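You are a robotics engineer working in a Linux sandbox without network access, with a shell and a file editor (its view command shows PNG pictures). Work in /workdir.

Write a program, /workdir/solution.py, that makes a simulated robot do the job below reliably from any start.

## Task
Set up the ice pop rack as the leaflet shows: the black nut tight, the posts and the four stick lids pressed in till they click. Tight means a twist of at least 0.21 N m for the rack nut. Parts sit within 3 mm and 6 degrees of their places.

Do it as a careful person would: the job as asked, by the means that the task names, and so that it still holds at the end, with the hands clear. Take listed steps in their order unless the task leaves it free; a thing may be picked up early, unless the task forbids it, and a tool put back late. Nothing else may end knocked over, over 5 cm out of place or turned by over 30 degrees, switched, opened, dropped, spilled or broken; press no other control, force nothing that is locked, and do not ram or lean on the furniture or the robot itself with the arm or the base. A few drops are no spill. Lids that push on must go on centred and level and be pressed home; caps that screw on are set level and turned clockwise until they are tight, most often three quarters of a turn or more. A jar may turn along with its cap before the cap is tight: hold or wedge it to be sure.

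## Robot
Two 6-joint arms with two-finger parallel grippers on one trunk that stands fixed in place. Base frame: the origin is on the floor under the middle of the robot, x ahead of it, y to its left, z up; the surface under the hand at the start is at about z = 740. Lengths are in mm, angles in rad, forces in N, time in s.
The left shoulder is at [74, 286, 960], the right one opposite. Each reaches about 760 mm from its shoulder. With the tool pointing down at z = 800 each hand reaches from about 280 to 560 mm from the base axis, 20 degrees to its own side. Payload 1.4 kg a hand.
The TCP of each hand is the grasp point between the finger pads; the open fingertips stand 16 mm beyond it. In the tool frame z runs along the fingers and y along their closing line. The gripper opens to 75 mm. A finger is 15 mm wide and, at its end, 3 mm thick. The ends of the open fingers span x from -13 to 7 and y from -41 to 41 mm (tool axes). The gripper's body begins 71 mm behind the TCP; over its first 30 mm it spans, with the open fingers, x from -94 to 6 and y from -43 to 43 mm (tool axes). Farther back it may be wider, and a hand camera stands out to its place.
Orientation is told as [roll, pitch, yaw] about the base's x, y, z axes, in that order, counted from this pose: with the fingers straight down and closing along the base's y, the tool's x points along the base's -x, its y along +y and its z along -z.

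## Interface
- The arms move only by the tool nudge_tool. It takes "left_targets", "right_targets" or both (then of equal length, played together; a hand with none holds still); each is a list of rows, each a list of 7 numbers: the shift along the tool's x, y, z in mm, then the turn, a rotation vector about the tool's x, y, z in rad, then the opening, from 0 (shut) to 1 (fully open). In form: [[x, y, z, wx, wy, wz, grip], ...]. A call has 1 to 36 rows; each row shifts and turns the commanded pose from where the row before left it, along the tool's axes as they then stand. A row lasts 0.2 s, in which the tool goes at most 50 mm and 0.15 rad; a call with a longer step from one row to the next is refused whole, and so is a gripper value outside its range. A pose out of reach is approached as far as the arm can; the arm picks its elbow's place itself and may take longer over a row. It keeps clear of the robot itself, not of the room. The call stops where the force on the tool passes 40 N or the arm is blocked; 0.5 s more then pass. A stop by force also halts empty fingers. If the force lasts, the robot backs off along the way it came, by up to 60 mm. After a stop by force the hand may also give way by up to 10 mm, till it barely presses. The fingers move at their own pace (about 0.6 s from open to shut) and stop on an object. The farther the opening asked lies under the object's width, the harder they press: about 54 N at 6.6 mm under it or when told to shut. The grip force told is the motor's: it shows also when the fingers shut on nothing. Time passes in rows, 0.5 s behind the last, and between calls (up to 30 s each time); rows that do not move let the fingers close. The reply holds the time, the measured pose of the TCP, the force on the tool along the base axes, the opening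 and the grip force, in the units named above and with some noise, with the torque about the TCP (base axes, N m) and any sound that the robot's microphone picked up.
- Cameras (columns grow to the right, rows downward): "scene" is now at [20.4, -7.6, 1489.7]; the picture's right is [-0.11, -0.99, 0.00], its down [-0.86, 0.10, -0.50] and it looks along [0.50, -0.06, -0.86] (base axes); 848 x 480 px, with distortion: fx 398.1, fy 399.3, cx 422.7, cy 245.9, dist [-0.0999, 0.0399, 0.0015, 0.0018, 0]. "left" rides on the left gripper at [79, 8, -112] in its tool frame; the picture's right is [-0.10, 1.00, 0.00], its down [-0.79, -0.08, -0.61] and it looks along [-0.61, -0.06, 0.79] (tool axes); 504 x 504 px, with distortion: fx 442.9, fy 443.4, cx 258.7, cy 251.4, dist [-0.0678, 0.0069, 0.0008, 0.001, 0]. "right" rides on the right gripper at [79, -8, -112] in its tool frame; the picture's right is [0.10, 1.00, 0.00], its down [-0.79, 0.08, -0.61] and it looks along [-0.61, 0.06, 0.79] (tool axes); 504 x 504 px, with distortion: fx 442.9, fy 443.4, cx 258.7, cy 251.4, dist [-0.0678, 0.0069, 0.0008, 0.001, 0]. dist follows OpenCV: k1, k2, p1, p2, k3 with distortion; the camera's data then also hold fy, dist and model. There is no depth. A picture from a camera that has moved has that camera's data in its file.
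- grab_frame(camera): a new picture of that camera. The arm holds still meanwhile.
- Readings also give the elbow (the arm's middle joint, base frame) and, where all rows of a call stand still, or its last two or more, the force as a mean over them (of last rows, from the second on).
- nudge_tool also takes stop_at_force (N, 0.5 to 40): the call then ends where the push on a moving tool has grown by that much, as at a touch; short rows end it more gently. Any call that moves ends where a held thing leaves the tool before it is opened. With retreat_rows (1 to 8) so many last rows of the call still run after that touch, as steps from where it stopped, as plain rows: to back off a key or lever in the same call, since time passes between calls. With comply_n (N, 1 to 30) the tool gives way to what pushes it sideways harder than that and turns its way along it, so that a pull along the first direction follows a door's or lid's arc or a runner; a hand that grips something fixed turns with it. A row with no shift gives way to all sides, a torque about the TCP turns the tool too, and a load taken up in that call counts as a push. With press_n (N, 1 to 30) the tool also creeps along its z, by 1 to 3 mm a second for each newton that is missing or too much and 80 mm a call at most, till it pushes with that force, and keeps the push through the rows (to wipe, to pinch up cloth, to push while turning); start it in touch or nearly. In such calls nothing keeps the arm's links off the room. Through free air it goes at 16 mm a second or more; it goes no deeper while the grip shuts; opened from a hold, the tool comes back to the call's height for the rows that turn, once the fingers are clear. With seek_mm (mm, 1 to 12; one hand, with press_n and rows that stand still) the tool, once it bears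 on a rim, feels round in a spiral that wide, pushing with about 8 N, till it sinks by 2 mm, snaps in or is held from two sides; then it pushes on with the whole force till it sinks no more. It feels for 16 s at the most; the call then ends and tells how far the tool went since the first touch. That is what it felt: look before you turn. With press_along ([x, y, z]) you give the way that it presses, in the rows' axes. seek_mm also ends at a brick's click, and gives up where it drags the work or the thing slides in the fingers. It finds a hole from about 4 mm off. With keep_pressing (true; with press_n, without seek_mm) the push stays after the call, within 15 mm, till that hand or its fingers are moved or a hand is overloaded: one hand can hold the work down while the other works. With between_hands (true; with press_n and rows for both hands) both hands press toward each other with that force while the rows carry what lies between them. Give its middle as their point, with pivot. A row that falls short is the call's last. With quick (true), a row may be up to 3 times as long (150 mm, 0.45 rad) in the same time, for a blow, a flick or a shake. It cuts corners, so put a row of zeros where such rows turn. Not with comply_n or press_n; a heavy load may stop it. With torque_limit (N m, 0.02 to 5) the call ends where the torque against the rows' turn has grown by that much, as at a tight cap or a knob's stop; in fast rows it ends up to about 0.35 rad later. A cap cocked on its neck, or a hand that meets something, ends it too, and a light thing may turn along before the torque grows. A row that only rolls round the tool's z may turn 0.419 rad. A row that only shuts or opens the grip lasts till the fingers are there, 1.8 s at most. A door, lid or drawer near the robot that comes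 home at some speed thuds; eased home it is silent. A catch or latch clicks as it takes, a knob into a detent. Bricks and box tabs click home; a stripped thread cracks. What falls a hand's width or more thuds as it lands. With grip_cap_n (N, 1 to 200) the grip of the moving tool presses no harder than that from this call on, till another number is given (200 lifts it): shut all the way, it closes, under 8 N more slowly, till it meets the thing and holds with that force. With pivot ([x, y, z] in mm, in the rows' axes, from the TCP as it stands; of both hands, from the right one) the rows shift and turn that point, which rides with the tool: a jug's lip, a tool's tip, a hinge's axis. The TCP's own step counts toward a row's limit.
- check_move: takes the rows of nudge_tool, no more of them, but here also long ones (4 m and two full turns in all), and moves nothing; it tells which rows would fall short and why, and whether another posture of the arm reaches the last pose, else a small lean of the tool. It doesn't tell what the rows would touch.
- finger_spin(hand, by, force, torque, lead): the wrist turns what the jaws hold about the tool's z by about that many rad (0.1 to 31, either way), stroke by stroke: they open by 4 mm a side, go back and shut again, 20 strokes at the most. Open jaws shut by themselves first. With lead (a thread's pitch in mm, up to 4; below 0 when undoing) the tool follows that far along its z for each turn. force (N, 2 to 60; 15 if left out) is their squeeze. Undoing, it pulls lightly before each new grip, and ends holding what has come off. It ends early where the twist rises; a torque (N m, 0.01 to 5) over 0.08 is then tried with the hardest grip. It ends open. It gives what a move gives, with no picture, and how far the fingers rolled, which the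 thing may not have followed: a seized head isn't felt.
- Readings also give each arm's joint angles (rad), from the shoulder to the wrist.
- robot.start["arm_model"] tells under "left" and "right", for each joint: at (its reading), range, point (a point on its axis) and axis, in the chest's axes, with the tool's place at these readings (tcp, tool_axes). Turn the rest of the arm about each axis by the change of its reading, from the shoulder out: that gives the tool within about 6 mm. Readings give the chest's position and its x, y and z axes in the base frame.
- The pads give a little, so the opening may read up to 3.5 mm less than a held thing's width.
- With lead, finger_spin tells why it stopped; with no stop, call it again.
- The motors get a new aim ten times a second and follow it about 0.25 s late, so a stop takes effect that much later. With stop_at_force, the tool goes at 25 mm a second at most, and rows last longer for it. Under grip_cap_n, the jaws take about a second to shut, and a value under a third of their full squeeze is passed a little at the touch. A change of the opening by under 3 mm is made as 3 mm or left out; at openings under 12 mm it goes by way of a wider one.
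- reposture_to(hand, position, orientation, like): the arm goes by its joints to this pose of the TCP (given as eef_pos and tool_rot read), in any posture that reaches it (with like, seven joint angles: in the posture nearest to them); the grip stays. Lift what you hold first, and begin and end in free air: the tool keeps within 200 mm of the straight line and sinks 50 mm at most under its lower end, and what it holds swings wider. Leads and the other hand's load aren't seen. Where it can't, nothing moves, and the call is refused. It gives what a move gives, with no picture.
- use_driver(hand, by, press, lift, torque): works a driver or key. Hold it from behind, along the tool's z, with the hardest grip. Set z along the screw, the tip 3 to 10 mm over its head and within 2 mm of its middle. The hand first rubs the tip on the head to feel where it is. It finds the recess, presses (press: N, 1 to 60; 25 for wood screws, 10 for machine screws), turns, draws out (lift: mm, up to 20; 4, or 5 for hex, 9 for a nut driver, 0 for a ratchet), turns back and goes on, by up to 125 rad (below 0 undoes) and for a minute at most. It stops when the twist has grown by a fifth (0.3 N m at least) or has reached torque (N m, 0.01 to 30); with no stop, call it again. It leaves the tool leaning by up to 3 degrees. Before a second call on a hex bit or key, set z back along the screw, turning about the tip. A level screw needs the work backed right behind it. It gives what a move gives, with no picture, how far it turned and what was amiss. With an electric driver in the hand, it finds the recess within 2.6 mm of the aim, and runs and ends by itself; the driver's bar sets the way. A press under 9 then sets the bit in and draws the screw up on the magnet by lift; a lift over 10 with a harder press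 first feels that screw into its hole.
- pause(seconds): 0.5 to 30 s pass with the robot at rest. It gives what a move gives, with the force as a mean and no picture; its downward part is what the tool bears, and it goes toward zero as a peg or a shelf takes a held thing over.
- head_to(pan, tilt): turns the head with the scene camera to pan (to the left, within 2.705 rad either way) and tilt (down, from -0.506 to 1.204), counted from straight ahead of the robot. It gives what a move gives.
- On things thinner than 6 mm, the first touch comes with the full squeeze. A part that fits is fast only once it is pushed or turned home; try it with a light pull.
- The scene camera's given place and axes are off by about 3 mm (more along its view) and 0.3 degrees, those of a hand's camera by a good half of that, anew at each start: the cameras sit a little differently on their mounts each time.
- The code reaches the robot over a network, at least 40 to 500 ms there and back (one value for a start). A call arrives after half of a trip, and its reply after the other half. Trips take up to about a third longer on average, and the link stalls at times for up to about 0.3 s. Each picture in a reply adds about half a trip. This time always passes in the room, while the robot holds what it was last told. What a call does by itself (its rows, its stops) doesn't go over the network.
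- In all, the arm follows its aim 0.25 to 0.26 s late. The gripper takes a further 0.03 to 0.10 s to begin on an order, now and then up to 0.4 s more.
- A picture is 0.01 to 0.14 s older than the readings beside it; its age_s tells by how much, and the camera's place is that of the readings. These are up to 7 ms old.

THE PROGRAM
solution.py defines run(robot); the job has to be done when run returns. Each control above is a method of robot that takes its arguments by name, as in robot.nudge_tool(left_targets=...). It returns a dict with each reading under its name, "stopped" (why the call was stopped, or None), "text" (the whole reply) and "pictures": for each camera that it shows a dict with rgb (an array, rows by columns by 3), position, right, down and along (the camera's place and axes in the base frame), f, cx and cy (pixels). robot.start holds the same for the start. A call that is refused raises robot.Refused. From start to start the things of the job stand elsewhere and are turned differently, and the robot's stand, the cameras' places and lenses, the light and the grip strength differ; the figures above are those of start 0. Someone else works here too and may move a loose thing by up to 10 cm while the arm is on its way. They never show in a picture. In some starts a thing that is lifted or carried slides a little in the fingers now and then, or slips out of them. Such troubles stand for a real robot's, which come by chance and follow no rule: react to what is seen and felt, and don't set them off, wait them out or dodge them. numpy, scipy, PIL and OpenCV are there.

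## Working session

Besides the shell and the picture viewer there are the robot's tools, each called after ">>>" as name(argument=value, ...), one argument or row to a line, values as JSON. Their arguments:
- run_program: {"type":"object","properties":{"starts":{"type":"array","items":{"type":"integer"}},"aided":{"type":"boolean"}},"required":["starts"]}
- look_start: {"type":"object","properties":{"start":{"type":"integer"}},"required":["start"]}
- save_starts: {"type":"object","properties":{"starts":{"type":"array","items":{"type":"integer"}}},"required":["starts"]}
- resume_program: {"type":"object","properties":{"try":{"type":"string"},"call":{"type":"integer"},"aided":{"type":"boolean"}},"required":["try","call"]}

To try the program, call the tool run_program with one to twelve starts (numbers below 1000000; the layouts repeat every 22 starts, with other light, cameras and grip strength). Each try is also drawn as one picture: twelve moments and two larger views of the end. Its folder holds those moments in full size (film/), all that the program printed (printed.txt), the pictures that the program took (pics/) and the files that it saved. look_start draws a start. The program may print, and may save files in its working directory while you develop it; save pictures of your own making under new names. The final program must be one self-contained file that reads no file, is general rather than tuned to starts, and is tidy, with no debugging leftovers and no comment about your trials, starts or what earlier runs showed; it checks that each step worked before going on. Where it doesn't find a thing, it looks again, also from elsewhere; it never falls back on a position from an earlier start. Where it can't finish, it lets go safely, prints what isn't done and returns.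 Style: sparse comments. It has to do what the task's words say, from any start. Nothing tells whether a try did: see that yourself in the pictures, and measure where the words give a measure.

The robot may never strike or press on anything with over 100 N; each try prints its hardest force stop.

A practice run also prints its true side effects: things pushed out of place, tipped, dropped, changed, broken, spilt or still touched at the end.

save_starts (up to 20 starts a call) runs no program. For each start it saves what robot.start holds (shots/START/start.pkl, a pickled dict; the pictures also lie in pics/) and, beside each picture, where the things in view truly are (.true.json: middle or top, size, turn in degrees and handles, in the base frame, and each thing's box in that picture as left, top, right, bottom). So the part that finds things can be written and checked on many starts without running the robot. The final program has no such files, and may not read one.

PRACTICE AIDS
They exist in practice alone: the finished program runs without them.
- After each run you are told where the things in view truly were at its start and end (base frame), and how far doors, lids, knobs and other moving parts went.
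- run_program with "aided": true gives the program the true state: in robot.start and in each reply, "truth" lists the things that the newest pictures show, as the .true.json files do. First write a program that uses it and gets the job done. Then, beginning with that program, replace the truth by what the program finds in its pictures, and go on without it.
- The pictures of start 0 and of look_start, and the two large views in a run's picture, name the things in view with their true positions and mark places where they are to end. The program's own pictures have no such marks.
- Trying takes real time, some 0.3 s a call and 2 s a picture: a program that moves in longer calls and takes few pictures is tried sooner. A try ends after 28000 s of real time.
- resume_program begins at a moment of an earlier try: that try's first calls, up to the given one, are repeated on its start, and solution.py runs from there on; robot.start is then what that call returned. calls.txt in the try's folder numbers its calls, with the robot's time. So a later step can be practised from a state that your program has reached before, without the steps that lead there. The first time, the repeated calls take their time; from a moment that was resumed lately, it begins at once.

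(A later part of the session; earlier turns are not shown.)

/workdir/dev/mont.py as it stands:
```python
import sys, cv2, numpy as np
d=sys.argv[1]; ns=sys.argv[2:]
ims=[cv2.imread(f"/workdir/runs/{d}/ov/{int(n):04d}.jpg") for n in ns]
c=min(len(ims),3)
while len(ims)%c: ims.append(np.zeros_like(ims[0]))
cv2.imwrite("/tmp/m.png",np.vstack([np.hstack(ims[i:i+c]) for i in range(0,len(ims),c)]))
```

```bash
cd /workdir/runs; grep -c snap 013_start*/log.txt; grep -o "heard[^;]*" 013_start*/log.txt | sort | uniq -c; for s in 2; do awk '$1>=440 && $1<=500' 013_start$s/log.txt | cut -c1-230; done
```

```text
013_start0/log.txt:3
013_start1/log.txt:6
013_start2/log.txt:6
013_start3/log.txt:6
      3 013_start0/log.txt:heard: snap 
      6 013_start1/log.txt:heard: snap 
      6 013_start2/log.txt:heard: snap 
      6 013_start3/log.txt:heard: snap 
440   0.0        look 0.4s lid board 0.87 d1.1; flat lid 0.78 d1.1; flat lid 0.81 d1.2;
441 864.2        - r 3 at [ 437.7 -424.8  896.5] lag [ 0.1 -0.3 -0.4] [ 0.1 -0.2 -0.2] F [-0.6 -0.1 -0.4] Tz 0.00 w 15.5 held [ 446.  -418.5  859.4]  
442 865.9        - r 5 at [ 436.8 -425.3  886.7] lag [ 0.5  0.2 -0.9] [0.3 0.  0. ] F [-0.2  0.6  0.3] Tz 0.02 w 15.5 held [ 445.4 -419.1  849.6] stop_a=10  
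443 868.7        - r 11 at [ 436.8 -425.6  842. ] lag [ 0.4  0.7 -1.1] [ 0.1 -0.   0.1] F [0.1 0.4 0.3] Tz 0.02 w 15.5 held [ 445.4 -419.4  805. ] stop_a=10  
444 869.6      - r 1 at [ 436.9 -425.7  842.1] lag [-0.2 -0.1 -0.2] [ 0.1 -0.2 -0.2] F [-1.   1.3  0.7] Tz -0.02 w 15.5 held [ 445.5 -419.5  805.1]  
445 870.5      - r 1 at [ 437.2 -426.   842.2] lag [-0.4  0.1 -0.3] [ 0.4  0.2 -0.3] F [-0.1  0.4 -0.3] Tz -0.02 w 25.4 held [ 446.  -419.9  805.2] grip_c=200  
446 872.4      - r 6 at [ 393.2 -462.2  860.1] lag [0.2 0.1 1.1] [-0.1 -0.2 -0.2] F [ 0.4  0.4 -1.2] Tz -0.01 w 25.4  
446 872.4    J.pick flat lid[ 445.6 -418.4  805.3] l0 right w18 pitch20 skew0 cost0.6
447 879.3      - r 30 at [ 426.8 -434.3  895. ] lag [0.3 0.5 0.8] [-0.1 -0.1  0.2] F [ 0.1  0.1 -0.3] Tz 0.00 w 74.6  
448   0.0      look 0.3s base 0.59 d0.6; lid board 0.75 d1.0; flat lid 0.78 d1.3; flat lid 0.86 d0.8;
449 880.9      - r 1 at [ 426.3 -435.6  894.9] lag [0.5 0.9 0.3] [-0.2 -0.1  0.2] F [ 0.6 -1.5 -0.3] Tz -0.02 w 32.0 grip_c=200  
450 882.8      - r 6 at [ 437.9 -424.6  859.5] lag [ 0.2  0.5 -1.2] [ 0.   0.1 -0. ] F [ 0.4 -0.9  0. ] Tz 0.01 w 32.0  
451 883.6      - r 1 at [ 437.8 -425.6  857.6] lag [-0.   1.2 -0.7] [-0.1 -0.1  0. ] F [-0.3 -0.4  0.1] Tz 0.00 w 32.0  
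452 885.5      - r 6 at [ 442.2 -419.5  840.4] lag [ 0.5  0.  -1.8] [-0.3 -0.  -0.1] F [-0.1  0.6  1.2] Tz 0.04 w 32.0 stop_a=10  
453 886.6      - r 1 at [ 442.7 -420.1  839.8] lag [-0.   0.6 -1.2] [ 0.2  0.  -0.1] F [ 1.1 -1.3  2.2] Tz 0.01 w 15.6 grip_c=200  
454 888.9      - r 8 at [ 443.  -419.   905.6] lag [-0.2  0.   0.4] [-0.2 -0.2 -0. ] F [ 1.2 -0.6 -0.9] Tz 0.00 w 15.6 held [ 445.6 -417.   870.7]  
455   0.0      look 0.4s base 0.62 d0.4; lid board 0.79 d0.5; flat lid 0.80 d0.7; flat lid 0.87 d6.0;
455   0.0    J.put flat lid[ 448.  -414.2  866.1] l1 right w18 pitch20 skew0 cost0.6
456 893.8      - r 18 at [420.8  45.4 945. ] lag [-0.3 -0.  -1. ] [-0.   0.1 -0.1] F [-2.3 -1.6 -1.2] Tz -0.02 w 15.6 held [420.2  53.3 905.8]  
456 893.8      J.lower right base[419.8  53.2 839.8] l0 True
457   0.0        look 0.3s base 0.69 d1.6; mold board 0.75 d2.1; flat lid 0.84 d1.6;
458 895.6        - r 3 at [420.9  42.4 936.9] lag [0.  1.3 0.3] [ 0.1 -0.2  0. ] F [-0.8  0.4 -0.1] Tz -0.04 w 15.6 held [420.1  51.3 896.4]  
459 896.4        - r 1 at [420.2  44.2 937.7] lag [0.4 1.2 0.9] [ 0.1 -0.3  0. ] F [2.  0.8 0.6] Tz 0.03 w 15.6 held [419.5  53.3 897.3]  
460 897.9        - r 4 at [420.8  44.4 928.7] lag [0.2 1.  0.4] [ 0.  -0.3  0.1] F [ 1.8  0.1 -0.2] Tz 0.01 w 16.8 held [420.2  53.6 888.3] stop_a=10  
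461 900.4        - r 9 at [421.3  44.7 894.8] lag [-0.2  0.7  0.3] [ 0.1 -0.3  0.1] F [-0.1 -0.2 -1.2] Tz -0.02 w 17.0 held [420.7  53.9 854.4] stop_a=10  
462   0.0        look 0.4s base 0.74 d0.8; mold board 0.69 d0.8; flat lid 0.68 d1.3;
463 902.3        - r 3 at [420.1  43.9 887.8] lag [-0.5  0.8 -0.8] [-0.  -0.2 -0.1] F [-1.5 -1.2 -0.3] Tz 0.01 w 17.0 held [420.6  52.8 847.8]  
464 903.1        - r 1 at [419.   45.2 887.8] lag [-0.4 -0.  -1.8] [-0.1 -0.1 -0.3] F [ 0.4 -0.1  0.5] Tz 0.01 w 17.0 held [419.5  54.  847.9]  
465 904.0        - r 1 at [418.4  44.  883.9] lag [0.3 0.4 1.1] [ 0.  -0.1 -0.1] F [0.7 0.2 0.3] Tz 0.03 w 17.0 held [418.9  52.7 843.9]  
466 904.9        - r 1 at [419.5  45.  887.7] lag [-0.1 -0.2  0.2] [-0.1  0.1 -0. ] F [-0.2 -0.4 -1.4] Tz 0.01 w 17.0 held [420.1  53.9 847.8]  
467 906.5        - r 5 at [419.3  43.4 878.4] lag [-0.4  0.9 -0.4] [-0.1  0.1  0.1] F [1.4 1.4 2.1] Tz -0.02 w 17.0 held [419.8  52.2 838.4] stop_a=10  
467 906.5        J.press right
468 907.8          - r 3 at [419.6  42.9 877.1] lag [-1.3 -1.1 -4. ] [-0.8  0.1  0.2] F [-3.1 -0.3  2.8] Tz -0.02 w 17.0 held [420.   51.6 837. ]  
469 909.5          - r 5 at [418.1  43.8 876.5] lag [-8.2 -8.5 -9.6] [-2.4  2.2 -0.2] F [1.2 2.1 8.7] Tz 0.03 w 17.0 held [418.3  52.3 836.5]  
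470 910.8          - r 3 at [418.6  42.6 875.1] lag [ -9.3  -8.8 -12.7] [-3.   2.6 -0.2] F [ 0.2 -0.6 15.3] Tz -0.02 w 17.0 held [419.   51.1 835.1]  
471 912.2          - r 4 at [418.2  41.5 874. ] lag [-12.1 -13.4 -16.8] [-4.1  3.  -0.2] F [-0.2  0.7 20.5] Tz -0.03 w 17.0 held [418.2  49.7 833.9]  
472 913.5          - r 3 at [416.5  40.6 871.8] lag [-13.7 -16.5 -19.3] [-4.7  3.6 -0.2] F [-2.  -0.3 22. ] Tz -0.07 w 17.0 held [416.4  48.4 831.6]  
473 915.0          - r 4 at [415.6  39.9 870.1] lag [-19.3 -21.6 -22.4] [-6.3  5.2 -0.4] F [-0.8 -0.2 30.1] Tz -0.01 w 17.0 held [415.4  47.7 829.9]  
474 916.3          - r 3 at [415.5  39.2 867.2] lag [-22.8 -24.8 -22.6] [-7.   5.7 -0.5] F [ 1.2  2.1 26.1] Tz -0.04 w 17.0 held [415.1  46.8 827. ]  
475 917.5          - r 3 at [414.4  39.9 865.2] lag [-21.9 -26.6 -24.8] [-7.3  5.8 -0.6] F [ 0.7  0.7 28.9] Tz -0.02 w 17.0 held [414.   47.4 825. ]  
476 920.0          - r 9 at [418.7  44.  875.7] lag [ -4.4  -4.1 -10.7] [-1.5  1.2 -0. ] F [-1.7 -0.4 10.9] Tz 0.02 w 17.0 held [419.   52.3 835.7]  
476 920.0        !! SETBACK the flat lid does not click
477 922.5    - r 9 at [418.9  44.2 967.4] lag [-0.6 -0.6 -1.6] [-0.2  0.2 -0.1] F [-2.1 -1.1 -1.7] Tz 0.00 w 17.0 held [419.2  52.7 927.4]  
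478   0.0    look 0.3s base 0.86 d1.6; mold board 0.78 d1.3; flat lid 0.71 d1.2;
478   0.0    J.put flat lid[417.8  52.2 928.8] l1 right w18 pitch20 skew0 cost0.6
479 924.4      - r 3 at [419.1  45.1 944.3] lag [ 0.4  0.4 -0.3] [ 0.3 -0.5 -0.1] F [2.2 0.7 0.2] Tz 0.03 w 17.0 held [419.7  53.1 905.2]  
479 924.4      J.lower right base[420.5  53.6 839.9] l0 True
480   0.0        look 0.3s base 0.79 d0.8; mold board 0.77 d1.0; flat lid 0.87 d3.3;
481 926.1        - r 3 at [420.9  47.2 934.9] lag [-0.4  0.5 -0.6] [-0.1 -0.4  0.1] F [-1.5 -0.7 -0.2] Tz 0.03 w 17.0 held [421.4  53.2 898.4]  
482 927.0        - r 1 at [420.   47.8 934.5] lag [-0.3  0.4 -0.7] [ 0.  -0.   0.2] F [-2.2 -1.5 -1.7] Tz -0.03 w 17.0 held [420.5  53.6 897.9]  
483 928.7        - r 5 at [420.   47.8 923.5] lag [-0.3  0.3  0.3] [0.2 0.1 0.2] F [2.9 2.  0.6] Tz -0.01 w 17.0 held [420.4  53.5 886.9] stop_a=10  
484 931.2        - r 9 at [419.6  47.5 889.2] lag [0.1 0.6 0.6] [ 0.2 -0.   0.1] F [0.8 0.  0.3] Tz 0.03 w 17.0 held [419.8  53.2 852.6] stop_a=10  
485   0.0        look 0.3s base 0.76 d1.0; mold board 0.78 d0.9; flat lid 0.90 d1.3;
486 933.0        - r 3 at [420.4  47.7 881.8] lag [-0.2  0.9  1.3] [ 0.3 -0.2  0.2] F [ 1.7  0.9 -0.1] Tz -0.01 w 17.0 held [420.5  52.7 846. ]  
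487 933.9        - r 1 at [419.8  48.4 882.3] lag [-0.4  0.9  1.6] [ 0.4 -0.3  0.2] F [ 1.6  0.5 -0.9] Tz 0.02 w 17.0 held [419.9  53.4 846.5]  
488 935.4        - r 4 at [420.4  48.3 875.2] lag [-1.2  1.   0.1] [ 0.3 -0.3  0.1] F [0.4 0.1 0.3] Tz -0.02 w 17.0 held [420.5  53.4 839.4] stop_a=10  
488 935.4        J.press right
489 936.8          - r 4 at [419.7  48.4 872.9] lag [-3.5 -4.  -3.5] [-1.3  0.8 -0. ] F [0.5 0.4 3.6] Tz -0.01 w 17.0 held [420.   53.5 837.2]  
490 938.3          - r 4 at [419.8  47.5 871.9] lag [-6.4 -7.7 -7.9] [-2.2  1.2 -0.2] F [-0.2 -1.   5.8] Tz 0.01 w 17.0 held [419.9  52.4 836.1]  
491 939.8          - r 4 at [419.2  46.4 870.6] lag [-10.2 -13.5 -12.4] [-3.9  2.5 -0.3] F [ 1.5  1.1 12.9] Tz -0.05 w 17.0 held [419.4  51.2 834.8]  
492 941.0          - r 3 at [419.1  46.2 868.6] lag [-11.1 -16.4 -15. ] [-4.5  2.4 -0.3] F [ 0.6  0.9 14.9] Tz 0.00 w 17.0 held [419.1  50.8 832.8] heard: snap 
493 942.9          - r 6 at [420.   48.5 872. ] lag [-1.3 -1.4 -2.1] [-0.6  0.2  0.1] F [1.2 0.7 4. ] Tz 0.01 w 17.0 held [420.3  53.7 836.3]  
494 944.2      - r 3 at [420.6  48.1 872.9] lag [-1.1  1.4  0.7] [ 0.1 -0.2  0.2] F [-0.3 -0.3 -0.6] Tz 0.00 w 17.0 held [421.   53.4 837.2]  
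495 945.2      - r 1 at [420.   48.8 873.5] lag [-0.5  0.7  0.1] [ 0.1 -0.2  0.1] F [-0.4  0.1 -0.5] Tz 0.02 w 26.0 held [420.4  54.1 837.8] grip_c=200  
496 947.1      - r 6 at [419.8  27.8 930.1] lag [-1.   0.5  0.9] [ 0.  -0.3 -0. ] F [ 0.3 -0.1 -0.8] Tz -0.02 w 26.0  
497   0.0    look 0.3s base 0.69 d2.0; mold board 0.78 d2.3; flat lid 0.86 d2.8;
497   0.0  STATE [('flat lid', -103.0)] cpu 93
497   0.0  J.install flat lid
497   0.0    J.pick flat lid[ 571.1 -471.4  758.6] l107 right w10 pitch140 skew0 cost11.9
498 953.3      - r 16 at [ 518.2 -497.   820.9] lag [0.4 0.4 1.3] [-0.1 -0.1  0. ] F [-0.4  1.3  0.1] Tz 0.02 w 74.8  
499   0.0      look 0.2s lid board 0.81 d0.3; flat lid 0.84 d0.4;
500 955.0      - r 1 at [ 519.  -497.3  821.5] lag [-0.6  0.5  0.1] [-0. -0.  0.] F [ 0.3 -0.8  0. ] Tz 0.03 w 24.2 grip_c=200  
```

```bash
cd /workdir/runs; for s in 0 1 2 3; do echo "== $s"; awk '/J.put/{p=$0} /J.press/{print p; f=1; print last; next} f{ if ($0 ~ /          - /) print; else {f=0; if ($0 ~ /SETBACK/) print} } {last=$0}' 013_start$s/log.txt | sed -E 's/ +/ /g; s/Tz [^ ]+ //' | cut -c1-190; done > /tmp/p.txt; wc -l /tmp/p.txt; awk '/J.put/{print; n=0; next} /==/{print; next} /snap|SETBACK/{print prev; print} {prev=$0}' /tmp/p.txt
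```

```text
173 /tmp/p.txt
== 0
 34 0.0 J.put post[343.7 212.5 813. ] l1 right w18 pitch30 skew0 cost1.6
 48 109.8 - r 3 at [ 412.7 -243.6 806.4] lag [-19.2 -1.3 -7.6] [-0.1 4.7 0.6] F [ 0.4 0.5 10.6] w 16.8 held [ 418.4 -246.4 748.5] 
 49 111.2 - r 4 at [ 411.7 -243.2 805.1] lag [-25.3 -0.9 -9.8] [0.4 6.2 0.6] F [ 4.6 1.6 10.3] w 16.8 held [ 417.2 -246.1 747.2] heard: snap 
 65 0.0 J.put post[341.9 262.7 814.8] l1 left w18 pitch10 skew0 cost0.0
 74 146.6 - l 3 at [414.9 41.7 804.2] lag [-8.3 4.6 -8.4] [1.1 1.8 0.1] F [-0.2 -0.5 11.9] w 16.5 held [417.6 39. 748.8] 
 75 147.8 - l 3 at [415.1 42.1 802.5] lag [-12.2 5.2 -10.3] [1.4 2.5 0. ] F [ 0.4 0.4 14.1] w 16.5 held [417.5 39.2 747.1] heard: snap 
== 1
 79 0.0 J.put post[ 427.4 -189.6 802.2] l0 right w18 pitch10 skew0 cost0.0
 87 177.0 - r 3 at [ 426.4 -189.4 806.6] lag [-3.2 -0.7 -5.5] [-0.9 0.8 0.1] F [-0.7 0.3 13.1] w 16.6 held [ 426.1 -189.4 749.1] 
 88 178.3 - r 3 at [ 425.2 -188.3 804.9] lag [-3.9 -2.4 -6.5] [-1.1 1.1 -0.1] F [ 0.7 0.5 17.9] w 16.6 held [ 424.7 -188.2 747.4] heard: snap 
105 0.0 J.put post[348.1 267.7 816.9] l1 left w18 pitch10 skew0 cost0.0
116 218.7 - l 3 at [423.7 94.9 805.1] lag [ 0.2 2.9 -4.2] [ 1.2 -0.2 0.2] F [-2.4 0. 13.6] w 16.6 held [425.3 97.3 749.4] 
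117 220.2 - l 4 at [422.7 95.1 803.5] lag [-4.3 6.1 -6.1] [1.9 1.1 0.2] F [-0.6 -1.8 16.8] w 16.5 held [424.4 97.7 747.8] heard: snap 
364 0.0 J.put round lid[427.2 6. 847. ] l1 right w14 pitch20 skew0 cost0.5
377 727.7 - r 4 at [422.6 3.9 868.9] lag [-11.3 -8.9 -13. ] [-2.7 3.7 -0.1] F [-0.6 -1.5 16.4] w 12.6 held [425.1 5.4 835.2] 
378 729.2 - r 4 at [421.8 2.8 867.1] lag [-16.7 -14.1 -16.1] [-3.8 4.8 -0.1] F [ 0.1 0. 19.6] w 12.6 held [424. 4. 833.4] heard: snap 
435 0.0 J.put round lid[ 426.8 -103.5 846.4] l2 right w14 pitch10 skew0 cost0.0
448 839.7 - r 3 at [ 425.4 -101.4 871.3] lag [ 5.7 1.1 -6.8] [-0.1 -0.5 -0.5] F [-1.3 -0.8 10.1] w 12.4 held [ 424.9 -101.8 836.6] 
449 841.1 - r 3 at [ 425.8 -102.6 870.6] lag [ 2.7 0.4 -9.5] [-0.7 0.3 -0.4] F [ 0.5 -0.3 17. ] w 12.4 held [ 425.4 -103. 835.9] heard: snap 
501 0.0 J.put flat lid[ 482.5 -402.3 869.8] l1 right w6 pitch30 skew0 cost1.7
518 958.8 - r 4 at [419.8 54.9 869.8] lag [-14.1 -4.9 -14.9] [-1.6 4.5 0.3] F [-1. -1.9 14. ] w 7.0 held [423.4 55.1 834.5] 
519 960.5 - r 5 at [418.6 53.3 868.1] lag [-21.3 -10.9 -19.4] [-3. 6.5 0.4] F [ 1. 1.2 18. ] w 7.0 held [422. 53.2 832.9] heard: snap 
612 0.0 J.put flat lid[ 385.7 -400.2 870.3] l2 right w6 pitch10 skew0 cost0.0
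627 1139.4 - r 3 at [ 423.4 -152.8 869.2] lag [-2.4 -2.4 -7.6] [-1.1 0.9 -0. ] F [-0.4 -0.4 12.4] w 7.0 held [ 425.5 -152.8 837.7] 
628 1140.8 - r 3 at [ 423.3 -152.9 867.5] lag [-3.7 -3.7 -9. ] [-1.3 1.1 -0.1] F [-2.1 -0.2 16.5] w 7.0 held [ 425.3 -153. 836. ] heard: snap 
== 2
 59 0.0 J.put post[ 417.7 -192. 801.5] l3 right w18 pitch10 skew0 cost0.0
 67 145.0 - r 3 at [ 415. -189.4 805.1] lag [-6.6 -4.2 -5.4] [-1.3 1.3 -0.1] F [ 0.1 0.9 11.7] w 16.6 held [ 416.4 -191. 748.3] 
 68 146.3 - r 3 at [ 415.3 -189.9 803.9] lag [-9.5 -4.2 -6.9] [-1.4 2.2 0. ] F [ 0.4 -0.2 14. ] w 16.6 held [ 417. -191.6 747.2] heard: snap 
 83 0.0 J.put post[346.4 267. 817. ] l1 left w18 pitch10 skew0 cost0.0
 93 182.2 - l 3 at [419. 95. 805.3] lag [ 0.6 3. -6.6] [ 0.9 -0.2 -0.1] F [-0.9 -0.5 11.6] w 16.6 held [421. 95.1 749.9] 
 94 183.5 - l 3 at [418.1 94.8 803.7] lag [ 0.7 3.7 -8.3] [ 1.4 -0. -0.1] F [ 0.5 0.1 17.4] w 16.6 held [420. 94.7 748.3] heard: snap 
345 0.0 J.put round lid[418.4 4.3 847.8] l1 left w14 pitch20 skew0 cost0.5
359 717.3 - l 3 at [419.8 10.8 870.2] lag [-6.3 6.8 -7.4] [ 2.2 1.6 -0.1] F [-1. 0.9 14.7] w 12.7 held [420.1 6.8 835.4] 
360 718.8 - l 4 at [419.5 11. 868.8] lag [ -9.9 11.5 -10.4] [3.3 2.5 0. ] F [-1.6 0.6 18.2] w 12.7 held [419.7 7.2 834. ] heard: snap 
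397 0.0 J.put round lid[ 417.8 -101.5 846. ] l2 right w14 pitch10 skew0 cost0.0
409 794.8 - r 3 at [ 417.6 -105.4 870.1] lag [-2.1 -1.8 -6. ] [-0.3 0.7 -0.1] F [ 0.3 -0.1 12.5] w 12.6 held [ 418.3 -103.1 836. ] 
410 796.0 - r 3 at [ 417.5 -104.8 869.2] lag [-3.8 -3.3 -8.3] [-0.6 1.1 -0.1] F [-0.1 -0.3 16.4] w 12.6 held [ 418. -102.5 835. ] heard: snap 
455 0.0 J.put flat lid[ 448. -414.2 866.1] l1 right w18 pitch20 skew0 cost0.6
476 920.0 - r 9 at [418.7 44. 875.7] lag [ -4.4 -4.1 -10.7] [-1.5 1.2 -0. ] F [-1.7 -0.4 10.9] w 17.0 held [419. 52.3 835.7] 
476 920.0 !! SETBACK the flat lid does not click
478 0.0 J.put flat lid[417.8 52.2 928.8] l1 right w18 pitch20 skew0 cost0.6
491 939.8 - r 4 at [419.2 46.4 870.6] lag [-10.2 -13.5 -12.4] [-3.9 2.5 -0.3] F [ 1.5 1.1 12.9] w 17.0 held [419.4 51.2 834.8] 
492 941.0 - r 3 at [419.1 46.2 868.6] lag [-11.1 -16.4 -15. ] [-4.5 2.4 -0.3] F [ 0.6 0.9 14.9] w 17.0 held [419.1 50.8 832.8] heard: snap 
541 0.0 J.put flat lid[ 434.4 -351.1 864.7] l1 right w18 pitch10 skew0 cost0.0
558 1045.1 - r 5 at [ 416.8 -160.8 876.5] lag [-3.8 0.3 -9.1] [-0.4 0.9 0.2] F [-0.6 -0.4 16.8] w 17.0 held [ 416.3 -155. 837.2] 
558 1045.1 !! SETBACK the flat lid does not click
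560 0.0 J.put flat lid[ 417.3 -156.5 929.5] l1 right w18 pitch10 skew0 cost0.0
575 1070.4 - r 3 at [ 416.9 -151.3 872.4] lag [-2.3 -1.2 -7.7] [-0.6 0.6 -0. ] F [-0.3 -0.4 11.4] w 17.0 held [ 416.8 -153.3 837.2] 
576 1071.7 - r 3 at [ 416.8 -152.3 871.2] lag [-5.1 -3.2 -9.8] [-1.4 1.4 0.1] F [ 2. -0.2 16.1] w 17.0 held [ 416.7 -154.3 836. ] heard: snap 
== 3
 54 0.0 J.put post[305.1 318.4 817.4] l1 left w18 pitch30 skew0 cost1.6
 73 178.4 - l 4 at [ 358.7 -189.7 816.2] lag [-10.2 15. -14.5] [ 3.9 2.6 -0.3] F [ 1.1 -1.4 10.2] w 16.8 held [ 361.3 -191.6 749.2] 
 74 180.0 - l 4 at [ 358.3 -187.8 813.6] lag [-14.6 21.4 -20.3] [ 5.8 3.6 -0.3] F [ 0.2 0.1 12.8] w 16.8 held [ 360.5 -189.4 746.6] heard: snap 
 89 0.0 J.put post[307.3 368.5 816.2] l1 left w18 pitch10 skew0 cost0.0
 96 218.1 - l 3 at [357.7 94. 806. ] lag [-9.6 7.6 -3.6] [1.5 2.4 0.1] F [ 2.1 -0.9 8.9] w 16.8 held [358.6 93.2 749.4] 
 97 219.1 - l 1 at [357.7 94.3 804.5] lag [-9.2 7.2 -4.4] [1.5 2.3 0. ] F [-1.2 0.4 10.5] w 16.8 held [358.7 93.4 747.9] heard: snap 
333 0.0 J.put round lid[359.6 2.5 845.4] l2 left w14 pitch10 skew0 cost0.0
346 771.8 - l 3 at [357.9 8.5 870.2] lag [-9.6 5.4 -6.7] [0.4 1.9 0. ] F [ 1.1 -0.2 12.8] w 12.4 held [357.9 5.9 835. ] 
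347 773.4 - l 3 at [357.5 8.4 869. ] lag [-10.6 7. -9. ] [0.9 2.1 0.1] F [ 0.7 0.9 16.1] w 12.4 held [357.4 5.9 833.8] heard: snap 
402 0.0 J.put round lid[ 362.2 -101.1 846.5] l2 right w14 pitch10 skew0 cost0.0
414 895.5 - r 1 at [ 359.4 -101.8 870.6] lag [ 2.1 -0.3 -3.8] [ 0. 0.1 -0.2] F [-0.1 0.8 9.5] w 12.6 held [ 359.7 -101.1 837.2] 
415 896.5 - r 1 at [ 359.6 -101.9 869.7] lag [ 1.6 0.6 -5.7] [ 0.3 0.1 -0.1] F [-0.8 -0.6 11.7] w 12.6 held [ 359.8 -101.2 836.3] heard: snap 
454 0.0 J.put flat lid[360.2 54.2 903.7] l1 right w18 pitch20 skew0 cost0.5
466 995.8 - r 4 at [ 361.9 -157.4 872. ] lag [-4.3 -5. -6.1] [-1.5 1.3 -0.2] F [ 0.9 -0.7 16.5] w 16.9 held [ 361.8 -153.1 837.7] 
467 997.3 - r 3 at [ 361.3 -157.8 870.9] lag [-4.3 -7.2 -7.5] [-2.1 1.3 -0.2] F [ 0.3 -0.5 18.2] w 16.9 held [ 361.2 -153.6 836.5] heard: snap 
517 0.0 J.put flat lid[ 420.3 -395.5 866.1] l1 right w18 pitch20 skew0 cost0.5
538 1122.0 - r 8 at [359.3 42.9 876.3] lag [-0.7 -6. -9.9] [-1.7 0.8 -0.1] F [-1.2 -2.4 12.7] w 16.9 held [359.5 52.3 837.4] 
538 1122.0 !! SETBACK the flat lid does not click
540 0.0 J.put flat lid[360.5 50.2 929.9] l1 right w18 pitch20 skew0 cost0.5
553 1144.8 - r 3 at [360.1 48.1 871.3] lag [-2.8 -8.8 -9.1] [-2.4 1. -0.3] F [-0.4 -0.9 10.7] w 16.9 held [360. 52.7 836.5] 
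554 1146.5 - r 4 at [360. 47.5 869.6] lag [ -6.2 -13.6 -11.9] [-3.7 1.9 -0.6] F [ 0.6 -0.6 16.8] w 16.9 held [359.9 52. 834.8] heard: snap 
```

```bash
cd /workdir/runs; awk '$1>=494 && $1<=524' 013_start1/log.txt | sed -E 's/ +/ /g' | cut -c1-200; awk '$1>=541 && $1<=560' 013_start2/log.txt | sed -E 's/ +/ /g' | cut -c1-200;  awk '$1>=517 && $1<=540' 013_start3/log.txt | sed -E 's/ +/ /g' | cut -c1-200; sed -n '459,461p' 013_start2/calls.txt | cut -c1-300
```

```text
494 924.7 - r 1 at [ 460.5 -370.8 890.8] lag [ 1.1 2. -0.3] [-0. 0.2 -0.2] F [ 0.4 0.1 -0.4] Tz 0.01 w 20.2 grip_c=200 
495 926.0 - r 3 at [ 465.2 -368.3 889.8] lag [ 1.3 1.9 -0.9] [-0.4 0.2 -0.3] F [-1.6 0. -0.7] Tz 0.03 w 20.2 
496 927.9 - r 6 at [ 474.8 -384.3 853.9] lag [ 1.3 0.1 -0.5] [-0.1 0.1 -0.2] F [-1.7 0.8 -0.1] Tz -0.02 w 20.2 
497 928.8 - r 1 at [ 474.7 -385.3 854.2] lag [ 1.4 -0.7 -0.1] [ 0.1 -0.2 0. ] F [-0.2 -0.6 -0.6] Tz 0.01 w 20.2 
498 930.8 - r 6 at [ 478.4 -397. 838.7] lag [ 2.5 1.2 -1.4] [0.2 0.1 0.4] F [-0.2 -0.7 0.5] Tz -0.03 w 20.2 stop_a=10 
499 931.9 - r 1 at [ 479. -396.4 838.9] lag [ 1.9 0.5 -1.6] [-0.2 0.1 -0.1] F [-0.1 0.3 2.3] Tz 0.02 w 7.0 grip_c=200 
500 934.3 - r 8 at [ 479.8 -398.3 904.3] lag [0.6 1.1 1.5] [ 0.2 -0.2 0.1] F [-0.5 0.5 -1.8] Tz 0.00 w 7.0 held [ 481.9 -402.4 869.2] 
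501 0.0 look 0.2s flat lid 0.93 d0.4;
501 0.0 J.put flat lid[ 482.5 -402.3 869.8] l1 right w6 pitch30 skew0 cost1.7
502 938.7 - r 16 at [416. 54. 939.9] lag [5. 0.5 0.4] [-0.4 -0.2 -0. ] F [-1. -1.9 -1.1] Tz -0.02 w 7.0 held [419.9 54.3 904.6] 
502 938.7 J.lower right base[425. 54.5 840. ] l0 True
503 0.0 look 0.3s base 0.71 d1.7; flat lid 0.92 d0.1;
504 940.7 - r 3 at [421. 53. 934.6] lag [ 4.1 1.6 -1.3] [-0.4 -0.3 -0.2] F [-0.5 -1. 0.5] Tz 0.03 w 7.0 held [425. 53. 899.3] 
505 941.7 - r 1 at [421.2 54.2 932.3] lag [ 3.5 1.8 -0.3] [-0.4 -0.4 -0.4] F [-0.6 0. 1.3] Tz 0.00 w 7.0 held [425.2 54.2 896.9] 
506 942.6 - r 1 at [421.1 54.7 933.6] lag [ 2.9 1.5 -0.6] [-0.3 -0.1 -0.3] F [-1. -1.6 -0.8] Tz 0.03 w 7.0 held [425.4 54.7 898.3] 
507 943.5 - r 1 at [421.1 54.7 933.6] lag [ 2.3 1.2 -0.8] [-0.2 0.2 -0.1] F [-0.2 -0.6 -0.1] Tz -0.02 w 7.0 held [425.4 54.7 898.3] 
508 945.3 - r 5 at [420.3 54.9 924.3] lag [ 2.7 0.8 -1.9] [-0. 0.2 -0.1] F [-0.2 -0.7 -0.5] Tz -0.03 w 7.0 held [424.4 54.7 889. ] stop_a=10 
509 947.8 - r 9 at [420.5 54.8 891.1] lag [ 2.7 1.2 -2.8] [ 0.1 0.1 -0. ] F [-0.5 -1.6 -0.7] Tz -0.02 w 7.0 held [424.5 54.6 855.8] stop_a=10 
510 0.0 look 0.3s base 0.70 d1.4; flat lid 0.93 d0.4;
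511 949.9 - r 3 at [420.8 53.9 881. ] lag [ 1.4 2. -1.8] [ 0.3 -0.2 0.2] F [ 0.1 -0.1 0.3] Tz -0.01 w 7.0 held [424.4 53.8 845.8] 
512 950.8 - r 1 at [420. 55.5 881.6] lag [ 1.5 1.4 -1.1] [-0.1 -0.1 -0.1] F [2.1 2.4 0.2] Tz 0.02 w 7.0 held [423.9 55.8 846.3] 
513 951.8 - r 1 at [419.3 55.5 882.5] lag [ 2.2 0.7 -1.4] [-0.1 -0.3 -0.3] F [-2.8 -2.4 -0.7] Tz 0.03 w 7.0 held [423. 55.6 847.2] 
514 952.7 - r 1 at [419.1 54.7 881.6] lag [ 3.1 0.9 -0.7] [ 0.1 -0.1 -0.2] F [ 0.2 -0.2 0.4] Tz 0.03 w 7.0 held [423. 54.6 846.4] 
515 954.2 - r 4 at [420.4 55.5 874.3] lag [ 2.7 0.3 -1.7] [ 0.1 0.3 -0.2] F [-0.3 1.5 0.8] Tz 0.02 w 7.0 held [424.5 55.5 839.1] stop_a=10 
515 954.2 J.press right
516 955.7 - r 4 at [421.1 54.7 872.1] lag [-4.1 -0.4 -5.8] [-0.4 1.7 0.1] F [1. 1. 5.3] Tz 0.00 w 7.0 held [424.9 54.7 836.9] 
517 957.2 - r 4 at [420.7 54.6 870.9] lag [ -8.2 -2.3 -10. ] [-1. 3.1 0.2] F [-0.6 1.2 11.9] Tz -0.04 w 7.0 held [424.5 54.8 835.6] 
518 958.8 - r 4 at [419.8 54.9 869.8] lag [-14.1 -4.9 -14.9] [-1.6 4.5 0.3] F [-1. -1.9 14. ] Tz -0.05 w 7.0 held [423.4 55.1 834.5] 
519 960.5 - r 5 at [418.6 53.3 868.1] lag [-21.3 -10.9 -19.4] [-3. 6.5 0.4] F [ 1. 1.2 18. ] Tz 0.01 w 7.0 held [422. 53.2 832.9] heard: snap 
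520 962.8 - r 7 at [422.2 54.5 871.9] lag [-0.5 -0.3 -4.4] [-0.3 0.7 0.1] F [0.9 1.6 3. ] Tz -0.01 w 7.0 held [426. 54.7 836.6] 
521 964.1 - r 3 at [422.8 54.4 872.7] lag [ 2.5 1.1 -1.7] [ 0.2 -0.1 -0.1] F [-1.3 0. 0.1] Tz 0.01 w 7.0 held [426.6 54.4 837.5] 
522 965.2 - r 1 at [423.1 54.9 873.2] lag [ 2.2 0.6 -2.2] [ 0.1 -0.1 -0.1] F [ 0.1 0.9 -0.1] Tz -0.04 w 14.1 held [426.9 55. 838. ] grip_c=200 
523 967.2 - r 6 at [394.4 55.2 924.6] lag [1.8 0.3 0.2] [ 0. -0.3 -0.5] F [1.4 0.9 0.1] Tz 0.00 w 14.1 
524 0.0 look 0.4s base 0.69 d0.6; mold board 0.84 d1.5; flat lid 0.80 d1.8;
524 0.0 STATE [('flat lid', -103.0)] cpu 91
524 0.0 J.install flat lid
524 0.0 J.pick flat lid[ 341.8 -264.3 758.4] l106 right w10 pitch140 skew0 cost11.5
541 0.0 look 0.2s lid board 0.76 d1.3; flat lid 0.85 d7.1;
541 0.0 J.put flat lid[ 434.4 -351.1 864.7] l1 right w18 pitch10 skew0 cost0.0
542 1024.1 - r 24 at [ 416.1 -159.8 947. ] lag [ 0.1 0.9 -1. ] [0. 0.1 0.2] F [ 0.1 -0.5 0.2] Tz 0.02 w 15.6 held [ 416.1 -154.2 905.8] 
542 1024.1 J.lower right base[ 416.2 -153.3 839.8] l0 True
543 0.0 look 0.2s base 0.80 d0.7; flat lid 0.87 d1.3;
544 1025.8 - r 3 at [ 417. -160.4 940.5] lag [ 0.6 1.3 -1.6] [0. 0.1 0.2] F [-0.8 0.4 0. ] Tz -0.01 w 15.6 held [ 416.7 -153.9 898.2] 
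545 1027.5 - r 5 at [ 417.4 -159.1 930.5] lag [ 0.2 0.8 -2.1] [-0. 0.2 -0. ] F [-0.2 -0.3 0.9] Tz 0.01 w 16.7 held [ 417.2 -152.4 888.3] stop_a=10 
546 1029.9 - r 9 at [ 417.5 -159.5 895.4] lag [-0.1 1.1 -0.9] [-0. -0.1 0.1] F [-1.6 -0.7 -0.3] Tz 0.04 w 17.0 held [ 417.1 -152.8 853.2] stop_a=10 
547 0.0 look 0.4s base 0.74 d1.5; flat lid 0.88 d3.1;
548 1031.8 - r 3 at [ 417.4 -159.5 886.5] lag [ 0.2 1.2 -1.5] [ 0.1 -0.1 0.1] F [-0.9 -0.5 0.2] Tz 0.02 w 17.0 held [ 417.3 -153.9 847.1] 
549 1033.3 - r 4 at [ 417.4 -160.1 878.6] lag [ 0.1 2.3 -3. ] [0.1 0.1 0.2] F [1. 1.1 5.9] Tz -0.01 w 17.0 held [ 417.4 -154.4 839.3] stop_a=10 
549 1033.3 J.press right
550 1034.5 - r 3 at [ 416.9 -159.6 878. ] lag [-0.4 2.4 -5.3] [ 0.1 0.3 -0. ] F [1.1 0.2 8.8] Tz 0.02 w 17.0 held [ 416.7 -153.7 838.7] 
551 1035.8 - r 3 at [ 416.8 -159.3 877.3] lag [-1.3 1.8 -7.6] [-0. 0.7 0.1] F [-0.1 0.5 13.9] Tz 0.01 w 17.0 held [ 416.6 -153.4 838. ] 
552 1037.1 - r 3 at [ 416.3 -159.5 876.6] lag [ -4.1 1.5 -10. ] [-0.2 1.4 0.1] F [ 1. -1.3 18.9] Tz 0.00 w 17.0 held [ 416. -153.5 837.3] 
553 1038.4 - r 3 at [ 416.6 -160.2 876. ] lag [ -6.1 0.1 -12.5] [-0.5 1.7 0.3] F [ 0.4 0.1 22.2] Tz 0.02 w 17.0 held [ 416.2 -154.5 836.7] 
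554 1039.6 - r 3 at [ 414.3 -160.8 874.3] lag [ -6.1 0. -13.7] [-0.6 2.2 0.3] F [-0.4 -0.1 25.4] Tz 0.00 w 17.0 held [ 413.8 -155.2 835. ] 
555 1040.9 - r 3 at [ 413.9 -160.6 871.7] lag [ -9.4 -1.4 -14. ] [-0.6 2.5 0.2] F [-0.1 0.8 27.6] Tz 0.00 w 17.0 held [ 412.9 -155.1 832.4] 
556 1042.2 - r 3 at [ 413.2 -161.1 870.1] lag [-11.3 -0.8 -15.3] [-0.5 3.1 0. ] F [ 0. 0. 28.5] Tz 0.00 w 17.0 held [ 412. -155.6 830.7] 
557 1043.4 - r 3 at [ 413. -161.6 869.2] lag [-13.6 -0.9 -17.1] [-0.7 3.8 0.1] F [ 1.6 0.8 34.4] Tz -0.05 w 17.0 held [ 411.8 -156.2 829.8] 
558 1045.1 - r 5 at [ 416.8 -160.8 876.5] lag [-3.8 0.3 -9.1] [-0.4 0.9 0.2] F [-0.6 -0.4 16.8] Tz -0.03 w 17.0 held [ 416.3 -155. 837.2] 
558 1045.1 !! SETBACK the flat lid does not click
559 1047.6 - r 9 at [ 417.9 -161. 966.1] lag [-0.6 1.5 -1. ] [ 0.1 -0.1 0.1] F [-1.2 0.3 -1.2] Tz -0.02 w 17.0 held [ 417.5 -155.2 926.7] 
560 0.0 look 0.3s base 0.78 d0.9; flat lid 0.87 d3.0;
560 0.0 J.put flat lid[ 417.3 -156.5 929.5] l1 right w18 pitch10 skew0 cost0.0
517 0.0 look 0.3s lid board 0.85 d0.6; flat lid 0.89 d6.6;
517 0.0 J.put flat lid[ 420.3 -395.5 866.1] l1 right w18 pitch20 skew0 cost0.5
518 1092.1 - r 17 at [358.5 45.1 945.3] lag [ 2.4 -0.3 -1. ] [ 0. -0.1 -0.3] F [2.9 2.3 0.6] Tz 0.02 w 15.8 held [357.7 53.7 906. ] 
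518 1092.1 J.lower right base[360.2 53.4 840. ] l0 True
519 0.0 look 0.3s base 0.81 d1.2; mold board 0.74 d1.4; flat lid 0.87 d1.3;
520 1094.5 - r 3 at [360.1 44.4 938.4] lag [ 2.8 -0.4 -0.8] [ 0.3 -0.4 -0.3] F [-0.3 0. 0.1] Tz 0.01 w 15.8 held [359.2 53.9 898.1] 
521 1095.5 - r 1 at [360.6 43.9 937.3] lag [ 3. -0.3 0.2] [ 0.3 -0.4 -0.3] F [ 0.6 1.1 -0.9] Tz 0.02 w 15.8 held [360. 53.6 897.1] 
522 1097.2 - r 4 at [360.7 43.6 927.8] lag [3.2 0.1 0.6] [ 0.2 -0.4 -0.3] F [ 1.2 0.5 -0.5] Tz 0.02 w 16.9 held [360. 53.3 887.7] stop_a=10 
523 1099.8 - r 9 at [360.7 43.8 895.1] lag [ 3.1 -0.1 -0.7] [ 0.2 -0.3 -0.2] F [1. 0.6 0. ] Tz 0.01 w 16.9 held [360.1 53.5 854.9] stop_a=10 
524 0.0 look 0.4s base 0.76 d1.1; mold board 0.77 d2.1; flat lid 0.69 d1.5;
525 1102.2 - r 3 at [360.3 44.7 886.5] lag [ 2.6 -0.5 -1.3] [-0.1 -0.1 -0.5] F [-0.2 -0.4 0.9] Tz 0.03 w 16.9 held [360.5 53.9 847.5] 
526 1103.2 - r 1 at [360.9 45.1 885.7] lag [ 1.9 -1.5 -1. ] [ 0. -0.1 -0.4] F [-0.5 -1.1 -0.2] Tz -0.01 w 16.9 held [361.1 54.1 846.7] 
527 1104.3 - r 1 at [359.4 43.4 884.5] lag [ 2.7 -0.9 0.5] [ 0.3 -0.2 -0.3] F [ 1.1 1.1 -0.4] Tz 0.04 w 16.9 held [359.5 52.4 845.5] 
528 1105.3 - r 1 at [360.5 43.9 886.6] lag [ 2.4 -0.7 -0. ] [ 0.1 -0.3 -0.2] F [-0.5 -0.9 -0.2] Tz -0.01 w 16.9 held [360.6 53.1 847.6] 
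529 1107.0 - r 4 at [360.2 43.4 878.5] lag [ 2.3 -0.1 -1.4] [-0.1 -0.3 -0. ] F [0.2 0.5 3. ] Tz 0.00 w 16.9 held [360.5 52.7 839.5] stop_a=10 
529 1107.0 J.press right
530 1108.5 - r 3 at [359.5 43.4 877.1] lag [ 1.1 -3.3 -4.5] [-0.9 0.3 -0.1] F [ 0.3 -0.6 8.6] Tz 0.03 w 16.9 held [359.7 52.6 838.1] 
531 1110.3 - r 4 at [359.2 43.1 876.2] lag [-0.9 -7.9 -8.3] [-2. 0.8 -0.2] F [-0.9 -1.1 12.8] Tz 0.06 w 16.9 held [359.4 52.1 837.2] 
532 1112.0 - r 4 at [359.3 42.2 875.4] lag [ -5.4 -13. -12.1] [-3.5 1.7 -0.2] F [-0.6 0.1 16.9] Tz -0.02 w 16.9 held [359.4 51.1 836.4] 
533 1113.4 - r 3 at [358.8 40.8 874.4] lag [ -8.3 -15.6 -15.3] [-4.5 2.4 -0.2] F [ 0.5 0.3 21.3] Tz -0.03 w 16.9 held [358.7 49.6 835.3] 
534 1114.9 - r 3 at [357.4 39.3 872.2] lag [ -8.3 -17.3 -17.1] [-5. 2.5 -0.2] F [ 0. -0.1 24.2] Tz -0.01 w 16.9 held [357.2 47.8 833.1] 
535 1116.5 - r 3 at [356.9 38.8 869.4] lag [-10.1 -20.8 -18.2] [-5.9 2.8 -0.2] F [ 0.8 1.6 26.6] Tz 0.02 w 16.9 held [356.5 47.1 830.2] 
536 1118.0 - r 3 at [356.4 38.6 867.3] lag [ -9.8 -21.5 -19.8] [-6.1 2.8 -0.1] F [-0.7 -0.6 28.9] Tz 0.01 w 16.9 held [355.9 46.8 828.1] 
537 1119.5 - r 3 at [356.3 37.5 866.3] lag [-12.9 -24.8 -22.1] [-7.3 3.5 -0. ] F [ 0. 1.2 33.4] Tz 0.05 w 16.9 held [355.8 45.7 827.1] 
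538 1122.0 - r 8 at [359.3 42.9 876.3] lag [-0.7 -6. -9.9] [-1.7 0.8 -0.1] F [-1.2 -2.4 12.7] Tz 0.00 w 16.9 held [359.5 52.3 837.4] 
538 1122.0 !! SETBACK the flat lid does not click
539 1124.7 - r 9 at [359.7 42.7 966.4] lag [ 2. -0.4 -0. ] [-0.1 -0.2 -0.2] F [ 0.2 -0.3 -1. ] Tz -0.02 w 16.9 held [360.1 52.2 927.4] 
540 0.0 look 0.3s mold board 0.74 d1.4; flat lid 0.82 d2.8;
540 0.0 J.put flat lid[360.5 50.2 929.9] l1 right w18 pitch20 skew0 cost0.5
459 896.4 s nudge_tool
460 897.9 s nudge_tool
461 900.4 s nudge_tool
```

```bash
cd /workdir; python dev/mont.py 013_start2 455 457 462 478 480 485 497 543 548 2>&1 | tail -1; ls runs/013_start2/ov | tail -15 | tr '\n' ' '
```

```text
ValueError: all the input arrays must have same number of dimensions, but the array at index 0 has 3 dimension(s) and the array at index 2 has 1 dimension(s)
0497.jpg 0499.jpg 0505.jpg 0507.jpg 0516.jpg 0524.jpg 0526.jpg 0534.jpg 0541.jpg 0543.jpg 0547.jpg 0560.jpg 0562.jpg 0569.jpg 0581.jpg 
```

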